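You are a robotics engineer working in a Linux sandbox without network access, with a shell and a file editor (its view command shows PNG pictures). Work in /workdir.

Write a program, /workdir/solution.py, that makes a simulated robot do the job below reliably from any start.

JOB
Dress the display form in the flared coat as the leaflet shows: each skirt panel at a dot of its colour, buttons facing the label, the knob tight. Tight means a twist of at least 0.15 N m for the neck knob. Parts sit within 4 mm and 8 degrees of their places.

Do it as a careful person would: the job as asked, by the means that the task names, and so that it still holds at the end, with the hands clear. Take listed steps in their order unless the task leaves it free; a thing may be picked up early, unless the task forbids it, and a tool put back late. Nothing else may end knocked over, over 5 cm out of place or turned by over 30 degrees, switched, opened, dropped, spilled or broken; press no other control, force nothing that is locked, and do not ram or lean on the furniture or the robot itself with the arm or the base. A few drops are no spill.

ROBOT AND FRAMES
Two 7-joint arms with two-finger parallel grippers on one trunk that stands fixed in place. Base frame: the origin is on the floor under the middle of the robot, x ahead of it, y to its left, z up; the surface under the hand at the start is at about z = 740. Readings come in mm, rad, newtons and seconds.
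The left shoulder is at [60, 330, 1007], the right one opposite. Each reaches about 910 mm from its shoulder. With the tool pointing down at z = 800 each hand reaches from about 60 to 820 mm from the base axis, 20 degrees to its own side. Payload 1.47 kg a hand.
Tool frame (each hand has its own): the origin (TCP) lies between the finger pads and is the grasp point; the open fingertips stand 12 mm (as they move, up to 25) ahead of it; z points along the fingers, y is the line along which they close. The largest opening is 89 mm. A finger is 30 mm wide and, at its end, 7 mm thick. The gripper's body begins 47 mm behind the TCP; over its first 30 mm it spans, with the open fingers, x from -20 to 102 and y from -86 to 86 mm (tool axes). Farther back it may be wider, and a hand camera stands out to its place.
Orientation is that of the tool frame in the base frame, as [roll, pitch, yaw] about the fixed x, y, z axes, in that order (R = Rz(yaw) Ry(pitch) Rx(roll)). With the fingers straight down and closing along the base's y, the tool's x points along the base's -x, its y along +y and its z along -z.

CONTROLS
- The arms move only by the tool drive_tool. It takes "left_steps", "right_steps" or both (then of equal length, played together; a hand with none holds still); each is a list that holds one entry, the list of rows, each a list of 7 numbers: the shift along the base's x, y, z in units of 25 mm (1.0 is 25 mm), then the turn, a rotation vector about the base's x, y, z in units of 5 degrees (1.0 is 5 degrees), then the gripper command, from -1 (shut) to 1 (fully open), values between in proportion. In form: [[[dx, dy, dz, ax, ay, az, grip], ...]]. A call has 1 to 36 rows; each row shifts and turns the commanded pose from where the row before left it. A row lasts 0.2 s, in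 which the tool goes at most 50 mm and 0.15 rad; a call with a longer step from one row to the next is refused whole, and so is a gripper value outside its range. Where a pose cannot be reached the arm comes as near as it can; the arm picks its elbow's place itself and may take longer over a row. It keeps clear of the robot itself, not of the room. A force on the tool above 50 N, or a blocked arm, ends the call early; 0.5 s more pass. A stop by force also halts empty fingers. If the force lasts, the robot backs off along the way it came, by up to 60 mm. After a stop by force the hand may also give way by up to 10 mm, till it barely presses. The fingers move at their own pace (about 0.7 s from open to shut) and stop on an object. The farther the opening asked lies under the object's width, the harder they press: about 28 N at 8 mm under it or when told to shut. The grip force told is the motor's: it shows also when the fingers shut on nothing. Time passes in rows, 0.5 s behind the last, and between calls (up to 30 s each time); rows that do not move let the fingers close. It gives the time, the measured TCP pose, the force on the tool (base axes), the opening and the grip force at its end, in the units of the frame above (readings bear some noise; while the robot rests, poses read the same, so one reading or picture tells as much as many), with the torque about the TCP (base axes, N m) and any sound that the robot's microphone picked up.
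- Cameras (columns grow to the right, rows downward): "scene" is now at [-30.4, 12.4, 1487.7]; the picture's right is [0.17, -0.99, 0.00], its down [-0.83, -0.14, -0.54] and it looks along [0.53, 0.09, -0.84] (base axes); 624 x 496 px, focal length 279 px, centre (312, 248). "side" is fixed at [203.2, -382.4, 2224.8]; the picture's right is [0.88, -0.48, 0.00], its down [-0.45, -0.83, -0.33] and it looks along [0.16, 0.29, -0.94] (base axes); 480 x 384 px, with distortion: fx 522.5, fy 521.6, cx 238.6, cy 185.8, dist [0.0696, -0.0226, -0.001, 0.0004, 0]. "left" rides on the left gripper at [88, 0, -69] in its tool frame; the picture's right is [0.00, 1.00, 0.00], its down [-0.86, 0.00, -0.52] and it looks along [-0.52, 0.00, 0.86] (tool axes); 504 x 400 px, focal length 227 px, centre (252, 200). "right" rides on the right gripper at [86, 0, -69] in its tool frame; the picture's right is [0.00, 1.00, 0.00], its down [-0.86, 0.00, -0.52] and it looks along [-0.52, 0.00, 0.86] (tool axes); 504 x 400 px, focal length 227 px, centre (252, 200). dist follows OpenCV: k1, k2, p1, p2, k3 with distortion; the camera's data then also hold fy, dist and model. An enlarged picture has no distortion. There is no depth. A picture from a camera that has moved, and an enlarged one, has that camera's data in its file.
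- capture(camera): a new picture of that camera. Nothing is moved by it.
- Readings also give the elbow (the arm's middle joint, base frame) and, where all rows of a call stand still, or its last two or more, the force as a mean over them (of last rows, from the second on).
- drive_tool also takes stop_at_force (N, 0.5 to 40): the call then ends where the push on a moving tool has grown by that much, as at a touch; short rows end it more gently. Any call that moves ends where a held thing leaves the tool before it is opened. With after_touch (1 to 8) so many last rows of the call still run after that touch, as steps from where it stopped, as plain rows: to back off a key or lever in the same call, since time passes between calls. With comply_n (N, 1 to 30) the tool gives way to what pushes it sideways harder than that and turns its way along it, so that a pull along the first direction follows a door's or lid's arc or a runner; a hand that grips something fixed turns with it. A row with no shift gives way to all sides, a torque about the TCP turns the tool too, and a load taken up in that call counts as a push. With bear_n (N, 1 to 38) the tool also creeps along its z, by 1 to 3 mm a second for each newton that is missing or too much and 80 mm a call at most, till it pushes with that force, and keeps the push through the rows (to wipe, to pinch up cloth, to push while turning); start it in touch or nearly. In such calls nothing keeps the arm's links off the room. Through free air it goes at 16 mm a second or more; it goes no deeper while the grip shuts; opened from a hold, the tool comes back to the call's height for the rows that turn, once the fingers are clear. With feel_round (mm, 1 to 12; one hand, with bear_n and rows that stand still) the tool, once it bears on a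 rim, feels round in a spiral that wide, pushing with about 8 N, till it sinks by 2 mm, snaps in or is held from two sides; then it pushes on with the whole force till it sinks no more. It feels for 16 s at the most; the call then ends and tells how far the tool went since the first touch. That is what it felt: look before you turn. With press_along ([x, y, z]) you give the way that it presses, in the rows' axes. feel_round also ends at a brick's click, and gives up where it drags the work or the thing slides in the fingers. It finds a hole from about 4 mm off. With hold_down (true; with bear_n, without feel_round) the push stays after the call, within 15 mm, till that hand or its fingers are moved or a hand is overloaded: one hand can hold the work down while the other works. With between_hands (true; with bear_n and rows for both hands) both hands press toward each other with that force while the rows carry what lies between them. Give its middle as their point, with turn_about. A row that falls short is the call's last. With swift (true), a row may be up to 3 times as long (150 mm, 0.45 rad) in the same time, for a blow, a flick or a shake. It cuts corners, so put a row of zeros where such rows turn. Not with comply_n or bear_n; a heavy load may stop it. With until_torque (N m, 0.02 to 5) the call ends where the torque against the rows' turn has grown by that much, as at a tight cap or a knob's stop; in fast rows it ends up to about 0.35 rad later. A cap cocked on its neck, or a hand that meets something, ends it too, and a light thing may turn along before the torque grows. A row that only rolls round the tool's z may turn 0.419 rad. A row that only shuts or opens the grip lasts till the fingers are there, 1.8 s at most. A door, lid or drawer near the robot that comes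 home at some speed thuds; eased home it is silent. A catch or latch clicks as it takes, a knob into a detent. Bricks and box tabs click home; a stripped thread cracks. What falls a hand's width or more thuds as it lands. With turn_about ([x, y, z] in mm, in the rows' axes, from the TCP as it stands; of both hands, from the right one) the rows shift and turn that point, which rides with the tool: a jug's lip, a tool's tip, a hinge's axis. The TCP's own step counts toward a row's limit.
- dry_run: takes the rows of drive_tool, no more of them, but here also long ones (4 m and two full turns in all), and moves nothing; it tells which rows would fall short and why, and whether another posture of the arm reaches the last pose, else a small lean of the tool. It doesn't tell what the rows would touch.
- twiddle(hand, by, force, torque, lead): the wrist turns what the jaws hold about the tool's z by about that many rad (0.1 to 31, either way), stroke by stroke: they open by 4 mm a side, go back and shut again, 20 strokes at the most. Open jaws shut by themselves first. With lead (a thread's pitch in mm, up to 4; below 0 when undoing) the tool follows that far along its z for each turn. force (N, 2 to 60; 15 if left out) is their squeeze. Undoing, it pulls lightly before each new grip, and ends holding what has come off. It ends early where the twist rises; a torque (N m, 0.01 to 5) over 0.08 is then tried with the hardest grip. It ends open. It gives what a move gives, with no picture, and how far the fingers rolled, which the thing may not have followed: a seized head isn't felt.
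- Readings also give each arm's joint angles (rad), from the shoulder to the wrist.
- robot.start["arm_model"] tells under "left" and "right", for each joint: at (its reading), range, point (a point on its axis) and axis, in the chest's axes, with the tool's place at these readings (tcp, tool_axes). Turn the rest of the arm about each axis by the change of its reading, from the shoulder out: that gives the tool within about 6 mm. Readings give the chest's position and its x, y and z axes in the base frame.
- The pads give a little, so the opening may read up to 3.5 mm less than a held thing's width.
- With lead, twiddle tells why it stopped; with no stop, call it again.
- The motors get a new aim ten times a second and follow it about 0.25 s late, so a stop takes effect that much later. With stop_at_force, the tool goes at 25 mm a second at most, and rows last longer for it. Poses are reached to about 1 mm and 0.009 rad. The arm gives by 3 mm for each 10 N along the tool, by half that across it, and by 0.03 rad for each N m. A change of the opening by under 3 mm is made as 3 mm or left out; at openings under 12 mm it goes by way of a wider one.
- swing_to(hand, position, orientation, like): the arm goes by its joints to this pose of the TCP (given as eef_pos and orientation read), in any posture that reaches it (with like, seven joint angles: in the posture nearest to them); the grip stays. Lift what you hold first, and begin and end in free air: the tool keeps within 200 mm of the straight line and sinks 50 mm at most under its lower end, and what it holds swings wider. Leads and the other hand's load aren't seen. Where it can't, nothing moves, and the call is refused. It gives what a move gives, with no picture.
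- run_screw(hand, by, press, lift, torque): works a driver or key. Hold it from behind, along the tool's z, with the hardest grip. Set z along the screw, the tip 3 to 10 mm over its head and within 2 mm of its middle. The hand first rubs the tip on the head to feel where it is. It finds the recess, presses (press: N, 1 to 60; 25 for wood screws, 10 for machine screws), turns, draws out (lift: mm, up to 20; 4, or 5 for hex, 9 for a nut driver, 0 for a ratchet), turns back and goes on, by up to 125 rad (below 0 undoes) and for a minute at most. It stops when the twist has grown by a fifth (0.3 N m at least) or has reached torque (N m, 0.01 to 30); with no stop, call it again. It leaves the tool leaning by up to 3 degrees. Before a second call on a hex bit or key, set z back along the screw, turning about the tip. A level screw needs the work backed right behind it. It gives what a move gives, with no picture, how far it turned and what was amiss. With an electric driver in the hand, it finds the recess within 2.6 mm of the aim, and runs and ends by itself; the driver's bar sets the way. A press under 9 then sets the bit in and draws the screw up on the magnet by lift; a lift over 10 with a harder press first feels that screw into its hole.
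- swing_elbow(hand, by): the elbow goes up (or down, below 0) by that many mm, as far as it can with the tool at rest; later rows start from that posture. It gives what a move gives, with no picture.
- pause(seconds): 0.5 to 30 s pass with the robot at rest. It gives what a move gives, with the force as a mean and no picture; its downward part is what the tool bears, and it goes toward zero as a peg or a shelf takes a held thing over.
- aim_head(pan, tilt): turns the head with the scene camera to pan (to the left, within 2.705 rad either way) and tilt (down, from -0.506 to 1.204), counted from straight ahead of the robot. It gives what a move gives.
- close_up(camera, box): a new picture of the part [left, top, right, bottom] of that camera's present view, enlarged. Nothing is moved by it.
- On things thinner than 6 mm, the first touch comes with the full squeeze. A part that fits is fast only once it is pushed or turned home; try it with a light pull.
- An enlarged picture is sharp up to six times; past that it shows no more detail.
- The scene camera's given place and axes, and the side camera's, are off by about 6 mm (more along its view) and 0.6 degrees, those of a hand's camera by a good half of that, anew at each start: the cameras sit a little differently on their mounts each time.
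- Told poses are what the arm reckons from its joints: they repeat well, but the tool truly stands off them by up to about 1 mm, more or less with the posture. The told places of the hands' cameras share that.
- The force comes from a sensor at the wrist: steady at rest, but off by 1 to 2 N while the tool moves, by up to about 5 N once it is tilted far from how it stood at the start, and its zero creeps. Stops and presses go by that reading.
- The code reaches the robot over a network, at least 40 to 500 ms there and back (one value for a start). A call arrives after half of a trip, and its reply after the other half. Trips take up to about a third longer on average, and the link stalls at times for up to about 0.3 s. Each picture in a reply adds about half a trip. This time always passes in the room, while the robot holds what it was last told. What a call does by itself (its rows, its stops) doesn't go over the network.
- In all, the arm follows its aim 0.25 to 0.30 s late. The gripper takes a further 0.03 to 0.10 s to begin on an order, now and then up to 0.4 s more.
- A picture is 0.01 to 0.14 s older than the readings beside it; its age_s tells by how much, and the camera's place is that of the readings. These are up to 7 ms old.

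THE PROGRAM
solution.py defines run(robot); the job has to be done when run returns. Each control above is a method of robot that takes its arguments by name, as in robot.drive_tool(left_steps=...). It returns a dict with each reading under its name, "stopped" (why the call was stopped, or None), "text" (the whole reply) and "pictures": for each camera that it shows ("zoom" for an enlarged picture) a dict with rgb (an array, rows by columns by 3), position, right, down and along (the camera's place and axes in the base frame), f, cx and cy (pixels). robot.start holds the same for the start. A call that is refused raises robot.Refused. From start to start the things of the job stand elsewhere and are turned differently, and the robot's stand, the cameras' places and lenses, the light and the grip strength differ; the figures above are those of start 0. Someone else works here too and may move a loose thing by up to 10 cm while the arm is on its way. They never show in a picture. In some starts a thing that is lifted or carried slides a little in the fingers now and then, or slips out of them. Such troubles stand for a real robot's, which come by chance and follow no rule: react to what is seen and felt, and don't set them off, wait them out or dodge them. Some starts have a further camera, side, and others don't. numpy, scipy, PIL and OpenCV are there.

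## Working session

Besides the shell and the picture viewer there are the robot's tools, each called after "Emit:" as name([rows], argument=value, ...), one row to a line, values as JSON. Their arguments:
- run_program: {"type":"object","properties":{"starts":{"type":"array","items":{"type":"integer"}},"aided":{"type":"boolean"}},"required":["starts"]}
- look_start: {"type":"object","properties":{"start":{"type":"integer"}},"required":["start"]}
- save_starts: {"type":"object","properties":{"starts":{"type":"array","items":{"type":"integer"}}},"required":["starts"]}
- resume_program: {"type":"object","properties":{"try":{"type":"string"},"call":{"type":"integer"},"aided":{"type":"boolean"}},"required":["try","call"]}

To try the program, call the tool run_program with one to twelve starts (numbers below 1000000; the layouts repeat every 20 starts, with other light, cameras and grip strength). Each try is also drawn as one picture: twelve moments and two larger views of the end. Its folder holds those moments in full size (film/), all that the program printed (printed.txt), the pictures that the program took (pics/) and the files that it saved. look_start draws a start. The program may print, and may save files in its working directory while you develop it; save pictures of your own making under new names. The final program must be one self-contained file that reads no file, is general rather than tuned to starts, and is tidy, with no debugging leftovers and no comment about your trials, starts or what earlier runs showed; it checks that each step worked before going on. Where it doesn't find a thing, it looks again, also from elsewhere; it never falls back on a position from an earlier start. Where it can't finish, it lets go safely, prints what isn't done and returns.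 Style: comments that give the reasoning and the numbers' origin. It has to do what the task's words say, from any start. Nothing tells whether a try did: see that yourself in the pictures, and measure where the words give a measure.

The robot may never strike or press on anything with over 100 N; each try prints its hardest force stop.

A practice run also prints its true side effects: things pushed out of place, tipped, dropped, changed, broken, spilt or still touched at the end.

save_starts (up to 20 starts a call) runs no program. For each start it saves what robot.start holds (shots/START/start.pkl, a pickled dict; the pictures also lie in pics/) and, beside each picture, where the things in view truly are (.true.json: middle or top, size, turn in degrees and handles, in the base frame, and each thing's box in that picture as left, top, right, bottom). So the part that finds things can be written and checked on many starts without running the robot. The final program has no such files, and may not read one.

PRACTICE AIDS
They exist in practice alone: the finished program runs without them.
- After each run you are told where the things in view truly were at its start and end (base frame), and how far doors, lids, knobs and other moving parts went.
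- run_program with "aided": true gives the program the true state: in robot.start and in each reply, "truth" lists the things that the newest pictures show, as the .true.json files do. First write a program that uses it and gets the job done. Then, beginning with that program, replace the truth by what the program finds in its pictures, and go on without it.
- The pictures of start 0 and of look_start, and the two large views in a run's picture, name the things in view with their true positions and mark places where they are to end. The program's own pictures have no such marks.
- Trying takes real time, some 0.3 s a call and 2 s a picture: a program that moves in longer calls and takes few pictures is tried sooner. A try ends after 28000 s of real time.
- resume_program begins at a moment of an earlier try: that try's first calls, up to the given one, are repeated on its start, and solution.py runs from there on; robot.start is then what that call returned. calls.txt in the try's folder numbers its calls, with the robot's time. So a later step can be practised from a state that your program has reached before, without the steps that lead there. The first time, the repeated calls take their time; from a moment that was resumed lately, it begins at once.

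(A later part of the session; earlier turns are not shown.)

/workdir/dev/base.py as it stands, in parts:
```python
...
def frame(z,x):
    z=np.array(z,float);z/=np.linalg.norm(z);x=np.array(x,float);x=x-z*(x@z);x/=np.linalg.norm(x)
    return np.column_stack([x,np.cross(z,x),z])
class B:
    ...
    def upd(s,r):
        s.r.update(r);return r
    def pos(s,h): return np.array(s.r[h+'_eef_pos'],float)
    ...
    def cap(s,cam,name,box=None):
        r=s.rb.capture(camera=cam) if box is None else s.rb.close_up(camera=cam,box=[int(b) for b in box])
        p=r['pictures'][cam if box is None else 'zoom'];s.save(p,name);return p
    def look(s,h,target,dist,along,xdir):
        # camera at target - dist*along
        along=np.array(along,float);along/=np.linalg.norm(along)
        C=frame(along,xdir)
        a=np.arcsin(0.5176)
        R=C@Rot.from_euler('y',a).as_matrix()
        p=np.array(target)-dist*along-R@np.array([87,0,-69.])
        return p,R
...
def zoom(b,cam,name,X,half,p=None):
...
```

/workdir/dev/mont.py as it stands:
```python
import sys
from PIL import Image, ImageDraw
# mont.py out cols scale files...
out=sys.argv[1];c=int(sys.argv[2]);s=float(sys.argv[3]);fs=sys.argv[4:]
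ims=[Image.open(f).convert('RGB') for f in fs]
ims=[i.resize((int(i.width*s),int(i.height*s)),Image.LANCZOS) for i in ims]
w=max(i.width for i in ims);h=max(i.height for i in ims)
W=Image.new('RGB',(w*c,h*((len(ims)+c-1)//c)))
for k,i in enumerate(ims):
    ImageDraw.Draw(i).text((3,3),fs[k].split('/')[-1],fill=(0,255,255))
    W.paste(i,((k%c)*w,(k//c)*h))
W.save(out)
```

View /tmp/a.png

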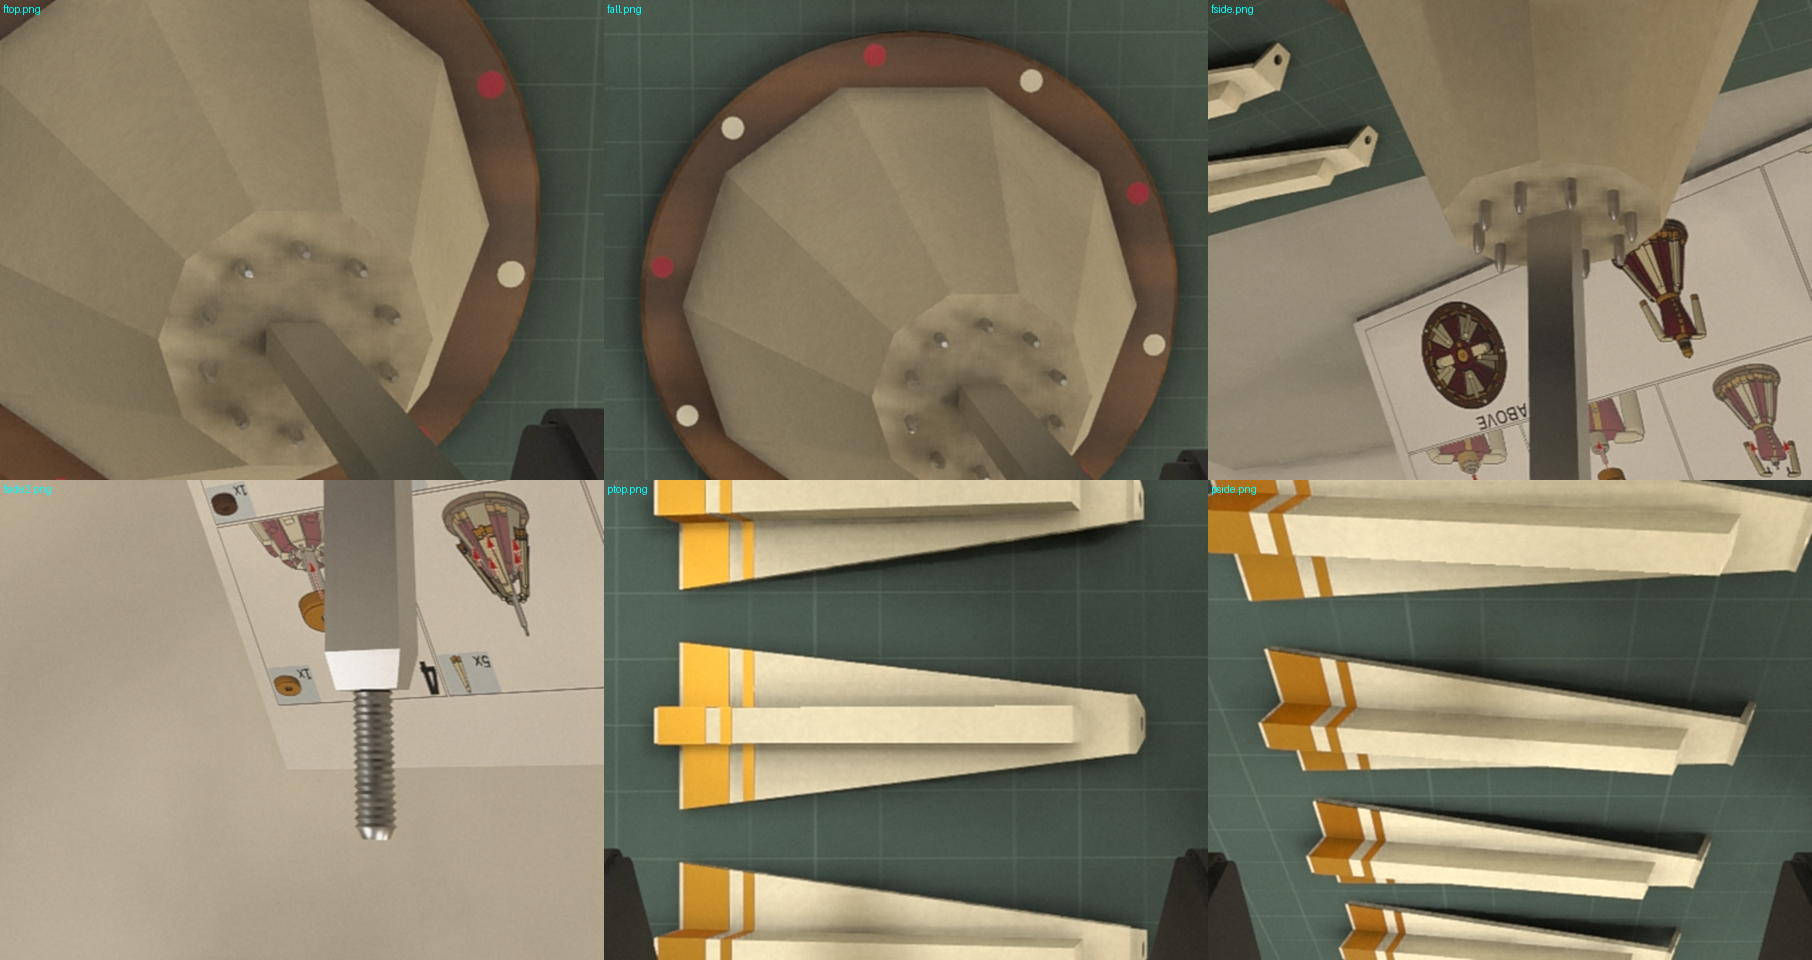

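View /tmp/b.png

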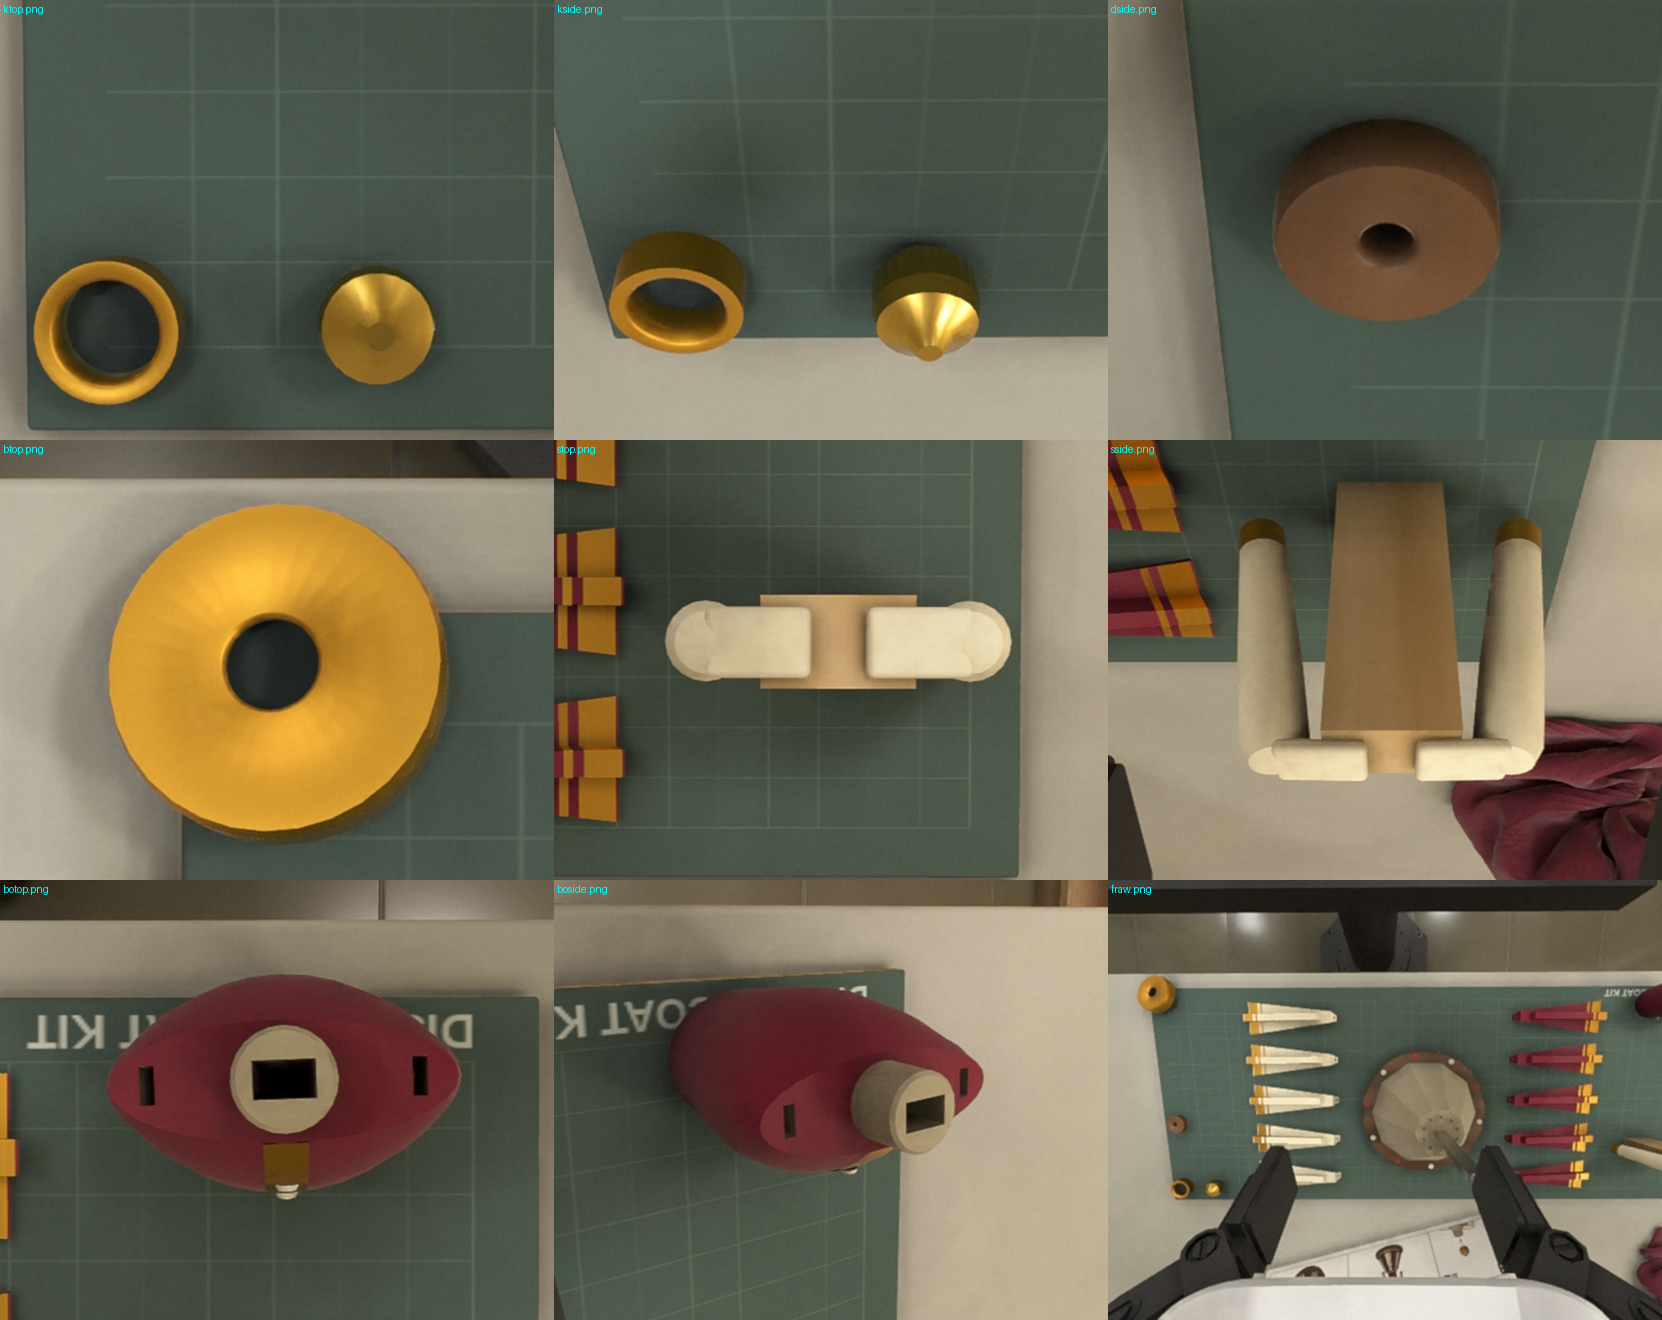

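```bash
cd /workdir; cat > dev/k0.py <<'E'
import pickle,numpy as np,re
from scipy.spatial.transform import Rotation as Rot
np.set_printoptions(precision=3,suppress=True,linewidth=150)
def fk(m,q):
    R=np.eye(3);t=np.zeros(3);P=[];A=[]
    for i in range(7):
        a=np.array(m['axis'][i]);a/=np.linalg.norm(a);p=np.array(m['point'][i])
        P.append(R@p+t);A.append(R@a)
        Ri=Rot.from_rotvec(a*(q[i]-m['at'][i])).as_matrix()
        t=R@(p-Ri@p)+t;R=R@Ri
    return R@m['tcp']+t+[0,0,1007],R@np.array(m['tool_axes']).T,np.array(P),np.array(A)
d=pickle.load(open('shots/0/start.pkl','rb'))
for h in('left','right'):
    p,R,P,A=fk(d['arm_model'][h],np.zeros(7));print(h,p,R,P,A,sep='\n')
for l in open('runs/003_start0/printed.txt'):
    m=re.match(r'go (\w+) .*-> \[(.*?)\].* q \[(.*)\]',l)
    p=np.array(m[2].split(),float);q=np.array(m[3].split(','),float)
    print(m[1],fk(d['arm_model'][m[1]],q)[0]-p)
for s in range(20):
    d=pickle.load(open(f'shots/{s}/start.pkl','rb'))
    print(s,d['chest position'],d['left_eef_pos'],d['right_eef_pos'],d['head pan, tilt'],[(c,p['f'],p['rgb'].shape[:2],'dist' in p) for c,p in d['pictures'].items()][:3], d['pictures']['scene']['position'], fk(d['arm_model']['left'],np.zeros(7))[0])
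E
python3 dev/k0.py; python3 -c "import cv2,scipy,numpy;print(cv2.__version__,scipy.__version__,numpy.__version__)"; python3 -c "import matplotlib" 
```

```text
left
[ -40.91   329.89  1889.252]
[[-1.  0. -0.]
 [-0. -1. -0.]
 [-0. -0.  1.]]
[[ 60.    330.      0.   ]
 [ 60.    330.      0.   ]
 [ 59.978 330.029 292.973]
 [112.54  329.971 292.994]
 [ 35.03  330.003 635.421]
 [ 35.03  330.003 635.421]
 [-40.955 329.943 732.451]]
[[ 0.  0. -1.]
 [ 0.  1.  0.]
 [ 0. -0. -1.]
 [ 0.  1.  0.]
 [ 0.  0. -1.]
 [ 0.  1.  0.]
 [ 0.  0. -1.]]
right
[ -41.102 -330.044 1889.365]
[[-1.  0.  0.]
 [-0. -1. -0.]
 [ 0. -0.  1.]]
[[  60.    -330.       0.   ]
 [  60.    -330.       0.   ]
 [  59.94  -330.003  292.983]
 [ 112.512 -330.024  293.025]
 [  34.987 -330.058  635.512]
 [  34.987 -330.058  635.512]
 [ -41.042 -330.017  732.565]]
[[ 0.  0.  1.]
 [-0.  1.  0.]
 [-0.  0.  1.]
 [-0.  1.  0.]
 [-0. -0.  1.]
 [-0.  1.  0.]
 [ 0. -0.  1.]]
left [-0.186 -0.204 -0.23 ]
right [-0.029  0.795  0.47 ]
right [0.214 0.068 0.078]
right [-0.161  0.337  0.051]
right [-0.541  1.195 -0.199]
right [0.172 0.06  0.086]
right [-0.475 -0.557 -0.779]
right [0.231 0.258 0.125]
right [-0.073  0.534 -0.049]
right [-0.158  0.415 -0.035]
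left [-0.292  0.558 -0.027]
left [-0.041 -0.406 -0.459]
left [-0.045 -0.132 -0.237]
left [0.438 0.277 0.348]
left [ 0.043 -0.289  0.034]
left [ 0.024 -0.06  -0.353]
0 [0.0, -0.1, 1007.0] [412.3, 211.2, 1035.9] [371.3, -124.4, 1098.4] [0.171, 1.002] [('scene', 279.0, (496, 624), False), ('right', 227.3, (400, 504), False), ('left', 227.3, (400, 504), False)] [ -30.4   12.4 1487.7] [ -40.91   329.89  1889.252]
1 [0.1, -0.0, 1006.8] [411.7, 211.8, 1073.5] [372.4, -122.0, 1119.6] [0.117, 0.864] [('scene', 254.4, (496, 624), False), ('right', 227.3, (400, 504), False), ('left', 227.3, (400, 504), False)] [ -21.4    9.6 1498.3] [ -41.062  330.019 1889.292]
2 [0.0, 0.0, 1007.1] [439.4, 145.8, 1032.9] [418.9, -197.3, 1088.7] [0.131, 0.949] [('scene', 299.8, (496, 624), False), ('right', 227.3, (400, 504), False), ('left', 227.3, (400, 504), False)] [ -26.6   10.  1491.5] [ -41.009  329.997 1889.289]
3 [-0.1, -0.0, 1007.0] [373.8, 115.9, 1093.7] [414.8, -205.1, 1080.8] [0.166, 0.881] [('scene', 291.3, (496, 624), False), ('right', 227.3, (400, 504), False), ('left', 227.3, (400, 504), False)] [ -22.9   13.3 1497. ] [ -40.874  330.046 1889.32 ]
4 [-0.0, 0.1, 1007.0] [383.8, 77.7, 1103.4] [370.2, -277.6, 1123.8] [-0.005, 0.878] [('scene', 240.4, (496, 624), False), ('right', 227.3, (400, 504), False), ('left', 227.3, (400, 504), False)] [ -21.5   -0.4 1497.2] [ -41.041  329.978 1889.264]
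5 [-0.0, -0.2, 1007.0] [373.8, 118.9, 1072.4] [364.7, -143.2, 1079.6] [0.15, 0.949] [('scene', 263.5, (496, 624), False), ('right', 227.3, (400, 504), False), ('left', 227.3, (400, 504), False)] [ -26.8   11.4 1491.6] [ -41.042  330.029 1889.25 ]
6 [0.1, -0.1, 1007.0] [379.8, 95.0, 1113.8] [354.4, -167.7, 1093.2] [0.25, 0.913] [('scene', 259.7, (496, 624), False), ('right', 227.3, (400, 504), False), ('left', 227.3, (400, 504), False)] [ -26.    19.4 1494.4] [ -41.155  329.978 1889.244]
7 [-0.0, 0.0, 1007.1] [432.7, 165.4, 1070.8] [418.3, -197.5, 1087.4] [0.178, 1.023] [('scene', 312.0, (496, 624), False), ('right', 227.3, (400, 504), False), ('left', 227.3, (400, 504), False)] [ -31.9   12.7 1486.2] [ -41.048  330.081 1889.311]
8 [0.1, -0.2, 1007.0] [461.8, -23.8, 1029.4] [442.1, -421.8, 1065.2] [-0.108, 1.0] [('scene', 254.3, (496, 624), False), ('right', 227.3, (400, 504), False), ('left', 227.3, (400, 504), False)] [ -29.6   -7.8 1487.8] [ -40.974  330.018 1889.311]
9 [0.0, 0.0, 1007.0] [425.8, 181.7, 1040.1] [384.5, -257.4, 1115.9] [-0.003, 0.895] [('scene', 286.3, (496, 624), False), ('right', 227.3, (400, 504), False), ('left', 227.3, (400, 504), False)] [ -22.5   -0.3 1495.9] [ -40.999  330.013 1889.162]
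10 [-0.2, 0.1, 1007.1] [360.7, 152.1, 1084.2] [361.5, -152.4, 1122.2] [0.243, 0.911] [('scene', 272.6, (496, 624), False), ('right', 227.3, (400, 504), False), ('left', 227.3, (400, 504), False)] [ -25.8   18.9 1494.6] [ -40.982  329.976 1889.43 ]
11 [0.0, 0.1, 1006.9] [416.9, 274.8, 1056.7] [383.2, -81.5, 1091.3] [0.302, 0.983] [('scene', 302.8, (496, 624), False), ('right', 227.3, (400, 504), False), ('left', 227.3, (400, 504), False)] [ -31.3   22.  1489.1] [ -41.052  330.081 1889.364]
12 [-0.0, -0.1, 1006.9] [388.6, 47.5, 1094.8] [428.5, -386.1, 1027.6] [-0.066, 0.969] [('scene', 285.5, (496, 624), False), ('right', 227.3, (400, 504), False), ('left', 227.3, (400, 504), False)] [ -27.3   -5.  1490.2] [ -41.02   330.005 1889.307]
13 [-0.0, 0.0, 1007.1] [462.6, -16.6, 1041.9] [376.1, -397.6, 1111.5] [-0.009, 1.0] [('scene', 249.5, (496, 624), False), ('right', 227.3, (400, 504), False), ('left', 227.3, (400, 504), False)] [ -29.2   -0.7 1487.9] [ -40.94   330.004 1889.321]
14 [-0.0, -0.1, 1006.8] [377.1, 106.9, 1101.4] [339.9, -194.3, 1113.8] [0.038, 0.939] [('scene', 268.3, (496, 624), False), ('right', 227.3, (400, 504), False), ('left', 227.3, (400, 504), False)] [ -25.3    2.9 1492.4] [ -41.052  329.886 1889.255]
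15 [-0.1, 0.2, 1007.0] [432.0, 166.0, 1052.8] [322.8, -221.9, 1135.8] [0.175, 0.967] [('scene', 266.1, (496, 624), False), ('right', 227.3, (400, 504), False), ('left', 227.3, (400, 504), False)] [ -28.1   13.  1490.3] [ -41.113  329.944 1889.32 ]
16 [0.1, 0.0, 1006.9] [362.0, 148.7, 1128.9] [413.7, -207.6, 1082.8] [0.08, 0.887] [('scene', 260.8, (496, 624), False), ('right', 227.3, (400, 504), False), ('left', 227.3, (400, 504), False)] [ -22.3    6.5 1496.5] [ -41.053  329.999 1889.416]
17 [-0.1, -0.1, 1007.0] [386.0, 65.4, 1126.9] [429.9, -316.8, 1059.0] [0.026, 0.866] [('scene', 275.2, (496, 624), False), ('right', 227.3, (400, 504), False), ('left', 227.3, (400, 504), False)] [ -20.9    2.1 1498.2] [ -40.904  329.902 1889.378]
18 [-0.0, -0.0, 1007.2] [383.4, 81.4, 1061.4] [355.0, -165.6, 1115.4] [0.047, 0.997] [('scene', 243.4, (496, 624), False), ('right', 227.3, (400, 504), False), ('left', 227.3, (400, 504), False)] [ -29.     3.4 1488.1] [ -41.094  329.947 1889.252]
19 [0.0, 0.1, 1007.0] [382.9, 80.6, 1108.2] [364.2, -285.7, 1094.7] [0.058, 0.925] [('scene', 286.2, (496, 624), False), ('right', 227.3, (400, 504), False), ('left', 227.3, (400, 504), False)] [ -24.4    4.4 1493.5] [ -41.098  329.951 1889.315]
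4.12.0 1.16.1 2.3.5Traceback (most recent call last):
  File "<string>", line 1, in <module>
    import matplotlib
ModuleNotFoundError: No module named 'matplotlib'
```

```bash
cd /workdir; cat > dev/kin.py <<'E'
import numpy as np
from scipy.spatial.transform import Rotation as Rot
LIM=np.array([[-3.05433,3.05433],[-2.02458,2.05949],[-3.05433,3.05433],[-0.05236,3.15905],[-3.05433,3.05433],[-1.65806,3.10669],[-3.05433,3.05433]])
SH={'left':np.array([60,330,1007.]),'right':np.array([60,-330,1007.])}
SG={'left':np.array([-1,1,-1,1,-1,1,-1.]),'right':np.ones(7)}
def rz(a):
    c,s=np.cos(a),np.sin(a);M=np.zeros(np.shape(a)+(3,3));M[...,0,0]=M[...,1,1]=c;M[...,1,0]=s;M[...,0,1]=-s;M[...,2,2]=1;return M
def ry(a):
    c,s=np.cos(a),np.sin(a);M=np.zeros(np.shape(a)+(3,3));M[...,0,0]=M[...,2,2]=c;M[...,0,2]=s;M[...,2,0]=-s;M[...,1,1]=1;return M
UP=np.array([52.5,0,293]);FORE=np.array([-77.5,0,342.5]);HAND=np.array([-76,0,247.]);FLIP=np.diag([-1,-1,1.])
def chain(h,q):
    q=np.asarray(q,float)*SG[h]
    R2=rz(q[...,0])@ry(q[...,1]);R3=R2@rz(q[...,2]);E=SH[h]+R3@UP
    R4=R3@ry(q[...,3]);W=E+R4@FORE;R5=R4@rz(q[...,4]);R6=R5@ry(q[...,5])
    return dict(R2=R2,R3=R3,E=E,R4=R4,W=W,R5=R5,R6=R6,p=W+R6@HAND,R=R6@rz(q[...,6])@FLIP)
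def ik(h,p,R,step=0.02):
    q7=np.arange(LIM[6,0],LIM[6,1],step)
    R6=R@FLIP@rz(-q7);W=p-R6@HAND-SH[h];d=np.linalg.norm(W,axis=1)
    a,b=np.linalg.norm(UP),np.linalg.norm(FORE)
    c=(d*d-a*a-b*b)/(2*a*b);ok=np.abs(c)<1
    q7,R6,W,d,c=q7[ok],R6[ok],W[ok],d[ok],c[ok]
    q4=np.arccos(c)+np.arctan2(UP[0],UP[2])-np.arctan2(FORE[0],FORE[2])
    w4=(ry(-q4)@UP+FORE)/d[:,None]   # shoulder->wrist direction in link 4's axes
    u=W/d[:,None];y6=R6[:,:,1];k=np.sum(u*y6,1)
    e1=y6-k[:,None]*u;n=np.linalg.norm(e1,axis=1)+1e-9;e1/=n[:,None];e2=np.cross(u,e1)
    # z4 = w4z*u + w4x*m with m a unit vector square to u; z4 . y6 = 0
    cs=-w4[:,2]*k/(w4[:,0]*n);out=[]
    for sg in(1,-1):
        ok=np.abs(cs)<=1;sn=sg*np.sqrt(np.clip(1-cs*cs,0,1));m=cs[:,None]*e1+sn[:,None]*e2
        z4=w4[:,2:]*u+w4[:,:1]*m;x4=w4[:,:1]*u-w4[:,2:]*m
        R4=np.stack([x4,np.cross(z4,x4),z4],-1);R3=R4@ry(-q4);M=np.swapaxes(R4,1,2)@R6
        q5=np.arctan2(-M[:,0,1],M[:,1,1]);q6=np.arctan2(-M[:,2,0],M[:,2,2]);q6=np.where(q6<-2.4,q6+2*np.pi,q6)
        for s in(1,-1):
            q=np.stack([np.arctan2(s*R3[:,1,2],s*R3[:,0,2]),s*np.arccos(np.clip(R3[:,2,2],-1,1)),np.arctan2(s*R3[:,2,1],-s*R3[:,2,0]),q4,q5,q6,q7],1)[ok]*SG[h]
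            out.append(q[np.all((q>LIM[:,0])&(q<LIM[:,1]),1)])
    return np.concatenate(out)
if __name__=='__main__':
    import time
    rng=np.random.default_rng(0)
    for h in SH:
        for i in range(5):
            q=rng.uniform(LIM[:,0],LIM[:,1]);q[3]=rng.uniform(.5,3);c=chain(h,q);t=time.time();S=ik(h,c['p'],c['R']);t=time.time()-t;C=chain(h,S)
            print(len(S),np.abs(C['p']-c['p']).max(),np.abs(C['R']-c['R']).max(),np.abs(S-q).max(1).min(),t)
    print(chain('left',[1.452,-0.639,-0.864,2.178,-0.476,1.429,-2.372])['p'],chain('right',[1.018,-0.375,-0.346,2.012,-0.126,1.487,-2.435])['p'])
E
python3 dev/kin.py
```

```text
190 6.59587840345921e-07 1.4211160026533776e-09 0.006857768512127271 0.0010187625885009766
299 8.485548050884972e-07 1.482020062226752e-09 0.02314727023186869 0.0026307106018066406
440 3.1712030477137887e-06 1.1186736689761112e-08 0.015979211851267383 0.0006976127624511719
219 1.0247595128021203e-06 1.7376834415827602e-09 0.1652780274952792 0.0005195140838623047
376 1.3623969152831705e-07 1.2977661445479072e-09 0.0036655922072875435 0.0005288124084472656
659 3.0022079045011196e-07 1.5640123501858838e-09 0.009404856884095425 0.0006029605865478516
268 1.6513881746504921e-06 2.9267630320163607e-09 0.017657644905818337 0.0005290508270263672
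969 2.1616519916278776e-06 3.3201963955953318e-09 0.005620500348295199 0.0005238056182861328
754 2.721879241107672e-06 5.640365619008492e-09 0.0035122334890219653 0.0005390644073486328
204 1.2962493656232255e-07 6.672871283308623e-10 0.0032257306546750186 0.0005114078521728516
[ 412.24884381  210.80907592 1035.91893807] [ 371.72041909 -124.74759023 1097.8012102 ]
```

```bash
cd /workdir; cat >> dev/base.py <<'E'
import sys;sys.path.insert(0,'/workdir/dev')
from kin import *
def best(h,p,R,q0):
    S=ik(h,p,R,0.01)
    if not len(S):return None
    C=chain(h,S)
    marg=np.minimum(S-LIM[:,0],LIM[:,1]-S).min(1)
    cost=np.abs(S-q0).sum(1)*0.3-C['E'][:,2]/100+20*np.clip(.25-marg,0,1)+np.clip(100-np.abs(C['E'][:,1]),0,500)*.1
    return S[np.argmin(cost)]
def swing(b,h,p,R):
    q=best(h,p,R,np.array(b.r[h+'_joint angles']))
    if q is None: print('no ik',h,p);return None
    try: r=b.upd(b.rb.swing_to(hand=h,position=[float(x) for x in p],orientation=Rot.from_matrix(R).as_euler('xyz').tolist(),like=q.tolist()))
    except b.rb.Refused as e: print('refused',e);return None
    print('swing',h,np.round(p,1),np.round(b.pos(h)-p,1),np.round(Rot.from_matrix(b.R(h)@R.T).as_rotvec(),4),'dq',np.round(np.array(r[h+'_joint angles'])-q,2),r['time'],r['stopped'])
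    return r
def azel(az,el): return np.array([np.cos(np.radians(az))*np.cos(np.radians(el)),np.sin(np.radians(az))*np.cos(np.radians(el)),np.sin(np.radians(el))])
E
cat dev/base.py > solution.py; cat >> solution.py <<'E'
def run(robot):
    b=B(robot)
    D=frame([0,0,-1],[-1,0,0])
    sv=b.save
    def save(p,name):
        p=dict(p);p['st']={k:v for k,v in b.r.items() if k not in('pictures','truth','arm_model')};sv(p,name)
    b.save=save
    swing(b,'right',[330,-400,1100],D)
    F=np.array([490,110,0.])
    for h,sg in(('left',1),('right',-1)):
        for i,(az,el,dist,roll) in enumerate([(180,50,300,0),(140,45,300,0),(100,40,300,0),(100,60,330,30),(150,25,280,-30),(180,20,280,40),(130,70,350,0),(180,72,350,0),(120,30,280,180),(170,40,300,160),(130,10,280,90)]):
            n=azel(sg*az,el);xd=Rot.from_rotvec(n*np.radians(roll*sg)).apply(np.array([0,0,-1.]))
            p,R=b.look(h,F+[0,0,860],dist,-n,xd)
            if swing(b,h,p,R) is None: continue
            b.cap(h,f'{h}{i}raw');zoom(b,h,f'{h}{i}base',F+[0,0,800],135);zoom(b,h,f'{h}{i}top',F+[0,0,890],45)
            if i in(1,4,5,10):zoom(b,h,f'{h}{i}tip',F+[0,0,1005],35)
            if i in(1,5):b.cap('scene',f'{h}{i}scene')
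        swing(b,h,[330,400*sg,1100],D)
    p0=b.pos('left')
    for d in (0.0,0.0,0.5,0.5,0.5,0.5,-.5,-.5,-.5,-.5,2,-2,0):
        r=b.upd(robot.drive_tool(left_steps=[[[d/25,0,0,0,0,0,1]]]));print(d,np.round(b.pos('left')-p0,2),r['left_orientation'],r['left_contact_force'],r['time'])
    r=robot.pause(seconds=1);print(r['left_eef_pos']-p0,r['left_contact_force'])
E
```

```text
(no output)
```

Emit:
run_program(starts=[0])

```text
start 0: the program ran to its end; ended at 114 s after 110 calls; force stops 0; side effects: none; picture: runs/004_start0/film.png
truly, at the start (base frame, mm): skirt panel middle [358.0, 323.0, 755.0], turned 180.0 degrees; skirt panel middle [424.0, 323.0, 755.0], turned 180.0 degrees; skirt panel middle [490.0, 323.0, 755.0], turned 180.0 degrees; skirt panel middle [556.0, 323.0, 755.0], turned 180.0 degrees; skirt panel middle [622.0, 323.0, 755.0], turned 180.0 degrees; skirt panel middle [358.0, -103.0, 755.0], turned 0.0 degrees; skirt panel middle [424.0, -103.0, 755.0], turned 0.0 degrees; skirt panel middle [490.0, -103.0, 755.0], turned 0.0 degrees; skirt panel middle [556.0, -103.0, 755.0], turned 0.0 degrees; skirt panel middle [622.0, -103.0, 755.0], turned 0.0 degrees; coat sleeve middle [570.0, 507.0, 816.0], turned 90.0 degrees; coat sleeve middle [570.0, 443.0, 816.0], turned -90.0 degrees; waist belt middle [320.0, -313.0, 754.0], turned -35.0 degrees; coat bodice middle [337.0, 472.0, 799.0], turned 92.0 degrees; stand collar middle [644.0, -308.0, 755.0], turned -28.0 degrees; neck disc middle [530.0, -305.0, 753.0], turned -5.0 degrees
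truly, at the end (base frame, mm): skirt panel middle [358.0, 323.0, 755.0], turned 180.0 degrees; skirt panel middle [424.0, 323.0, 755.0], turned 180.0 degrees; skirt panel middle [490.0, 323.0, 755.0], turned 180.0 degrees; skirt panel middle [556.0, 323.0, 755.0], turned 180.0 degrees; skirt panel middle [622.0, 323.0, 755.0], turned 180.0 degrees; skirt panel middle [358.0, -103.0, 755.0], turned 0.0 degrees; skirt panel middle [424.0, -103.0, 755.0], turned 0.0 degrees; skirt panel middle [490.0, -103.0, 755.0], turned 0.0 degrees; skirt panel middle [556.0, -103.0, 755.0], turned 0.0 degrees; skirt panel middle [622.0, -103.0, 755.0], turned 0.0 degrees; coat sleeve middle [570.0, 507.0, 816.0], turned 90.0 degrees; coat sleeve middle [570.0, 443.0, 816.0], turned -90.0 degrees; waist belt middle [320.0, -313.0, 754.0], turned -35.0 degrees; coat bodice middle [337.0, 472.0, 799.0], turned 92.0 degrees; stand collar middle [644.0, -308.0, 755.0], turned -28.0 degrees; neck disc middle [530.0, -305.0, 753.0], turned -5.0 degrees
0016  0.     -0.0036] dq [-0.06  0.02  0.03  0.    0.03  0.01 -0.04] 49.6 None
swing right [ 393.7  110.  1035. ] [ 0.6 -0.6  0.7] [-0.0006  0.0021 -0.0007] dq [ 0.01 -0.   -0.02 -0.    0.01  0.   -0.  ] 52.4 None
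swing right [ 404.8   38.5 1025.9] [ 0.5 -0.2  0.1] [ 0.0022 -0.0003 -0.0012] dq [-0.06  0.02  0.05  0.    0.03 -0.01 -0.02] 55.9 None
swing right [ 468.3  -13.3 1015.6] [-0.1 -0.   0.6] [-0.0035  0.001   0.0015] dq [-0.1   0.06  0.08 -0.01  0.08  0.01 -0.05] 63.7 None
swing right [ 494.5   24.  1072.4] [-0.1  0.4  0.7] [ 0.0001 -0.0048  0.0041] dq [-0.01 -0.01  0.02  0.   -0.01 -0.01  0.  ] 66.3 None
swing right [354.5  54.1 964.7] [ 0.1 -0.1  0.7] [-0.0029 -0.0049 -0.0024] dq [ 0.03  0.   -0.03 -0.    0.    0.   -0.  ] 71.0 None
swing right [334.8  85.1 948. ] [ 0.1 -0.1  0.4] [-0.0004  0.0033  0.001 ] dq [-0.01 -0.01  0.01 -0.    0.   -0.   -0.01] 74.9 None
swing right [ 459.3   73.4 1104.3] [-0.1  0.8  0.6] [ 0.0033 -0.0007 -0.0004] dq [-0.   -0.03  0.13  0.02 -0.12 -0.03  0.02] 79.9 None
no ik right [ 450.8326446  110.        1105.8607347]
swing right [404.1 -38.7 914.4] [ 0.6 -0.2 -0. ] [ 0.0027 -0.0039 -0.0006] dq [-0.   -0.03 -0.01 -0.01 -0.01 -0.02 -0.02] 84.8 None
swing right [321.5  66.8 958.1] [0.1 0.3 0.7] [-0.0049  0.0001  0.0029] dq [-0.11  0.01  0.1  -0.    0.   -0.02 -0.  ] 91.1 None
swing right [408.3 -47.6 890.6] [-0.2  0.5 -0.1] [-0.0031  0.0025  0.0036] dq [ 0.01 -0.   -0.01 -0.   -0.   -0.    0.01] 97.7 None
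swing right [ 330 -400 1100] [-0.3 -0.1  0.3] [0.0006 0.002  0.0006] dq [-0.02 -0.    0.01 -0.    0.01  0.   -0.01] 101.5 None
0.0 [0.  0.1 0. ] [-3.14, -0.002, 3.138] [0.1, -0.4, -0.4] 102.4
0.0 [0.  0.1 0. ] [-3.14, -0.002, 3.138] [0.1, -0.7, -0.1] 103.2
0.5 [ 0.9  0.  -0.2] [-3.14, -0.003, 3.138] [-0.4, -0.8, -0.2] 104.0
0.5 [ 0.9  0.  -0.1] [-3.14, -0.002, 3.138] [-0.5, -0.6, -0.3] 104.8
0.5 [ 2.   0.2 -0.1] [-3.138, -0.003, 3.138] [-0.1, -0.6, -0.2] 105.6
0.5 [2.  0.2 0. ] [-3.14, -0.002, 3.138] [-0.2, -0.7, -0.2] 106.4
-0.5 [1.9 0.2 0. ] [-3.14, -0.002, 3.138] [-0.1, -0.6, 0.0] 107.2
-0.5 [ 1.   0.1 -0.2] [-3.14, -0.002, 3.138] [-0.4, -0.5, -0.1] 108.1
-0.5 [ 1.1  0.1 -0.2] [-3.14, -0.002, 3.138] [-0.6, -0.7, 0.1] 108.9
-0.5 [ 0.2  0.  -0.1] [-3.14, -0.002, 3.138] [0.0, -0.3, 0.2] 109.7
2 [ 2.1  0.3 -0.3] [-3.138, -0.003, 3.138] [-0.1, -0.6, 0.1] 110.5
-2 [ 0.1 -0.1  0. ] [-3.14, -0.002, 3.138] [0.2, -1.1, 0.2] 111.3
0 [ 0.2 -0.1  0.1] [-3.14, -0.002, 3.138] [0.1, -1.1, 0.1] 112.1
[ 0.1 -0.1  0. ] [0.3, -1.0, 0.1]
```

```bash
cd /workdir/runs/004_start0; head -14 printed.txt; python3 /workdir/dev/mont.py /tmp/a.png 4 0.95 left1scene.png right5scene.png left1base.png left1top.png left4tip.png left5top.png left6base.png left10top.png left10tip.png left8raw.png left10base.png left7top.png
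```

```text
swing right [ 330 -400 1100] [0.3 0.4 0. ] [0.0016 0.     0.0016] dq [-0.01  0.    0.    0.    0.   -0.   -0.01] 2.2 None
swing left [ 393.7  110.  1035. ] [-0.1 -0.  -0.4] [0.0035 0.0061 0.0041] dq [ 0.03 -0.   -0.02 -0.01 -0.01  0.01  0.01] 3.2 None
swing left [ 404.8  181.5 1025.9] [-0.2 -0.1 -0.2] [-0.0022 -0.0003 -0.0008] dq [-0.03  0.03  0.01  0.01  0.03 -0.03 -0.02] 5.5 None
swing left [ 468.3  233.3 1015.6] [-0.5  0.2 -0.4] [ 0.0042 -0.0027 -0.0012] dq [-0.08  0.03  0.07  0.    0.05 -0.   -0.04] 12.9 None
swing left [ 494.5  196.  1072.4] [-0.2  0.1  0.4] [-0.0013  0.0004  0.0013] dq [ 0.04  0.   -0.04  0.    0.01  0.   -0.  ] 15.2 None
swing left [354.5 165.9 964.7] [-0.   0.   0.1] [-0.0041 -0.005   0.0006] dq [-0.02 -0.    0.02  0.    0.    0.01  0.  ] 19.5 None
swing left [334.8 134.9 948. ] [ 0.2 -0.1  0.3] [ 0.0006 -0.0028  0.0023] dq [-0.04 -0.    0.03 -0.01  0.05  0.01 -0.05] 23.0 None
swing left [ 459.3  146.6 1104.3] [ 0.4  0.  -0. ] [-0.001   0.0012  0.0004] dq [-0.09  0.    0.09 -0.   -0.    0.    0.  ] 27.8 None
swing left [ 450.8  110.  1105.9] [ 0.1  0.4 -0.2] [ 0.0006 -0.0009  0.0015] dq [-0.01 -0.    0.01  0.   -0.   -0.    0.  ] 35.4 None
swing left [404.1 258.7 914.4] [-0.  -0.   0.3] [0.0017 0.0004 0.0036] dq [-0.01 -0.03  0.01  0.   -0.01 -0.03  0.01] 39.1 None
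refused it found no way there; nothing moved
swing left [408.3 267.6 890.6] [0.1 0.2 0.2] [ 0.0009 -0.0029 -0.0043] dq [-0.05 -0.04  0.05  0.   -0.03 -0.03  0.02] 46.3 None
swing left [ 330  400 1100] [-0.6 -0.2 -0.1] [-0.0016  0.     -0.0036] dq [-0.06  0.02  0.03  0.    0.03  0.01 -0.04] 49.6 None
swing right [ 393.7  110.  1035. ] [ 0.6 -0.6  0.7] [-0.0006  0.0021 -0.0007] dq [ 0.01 -0.   -0.02 -0.    0.01  0.   -0.  ] 52.4 None
```

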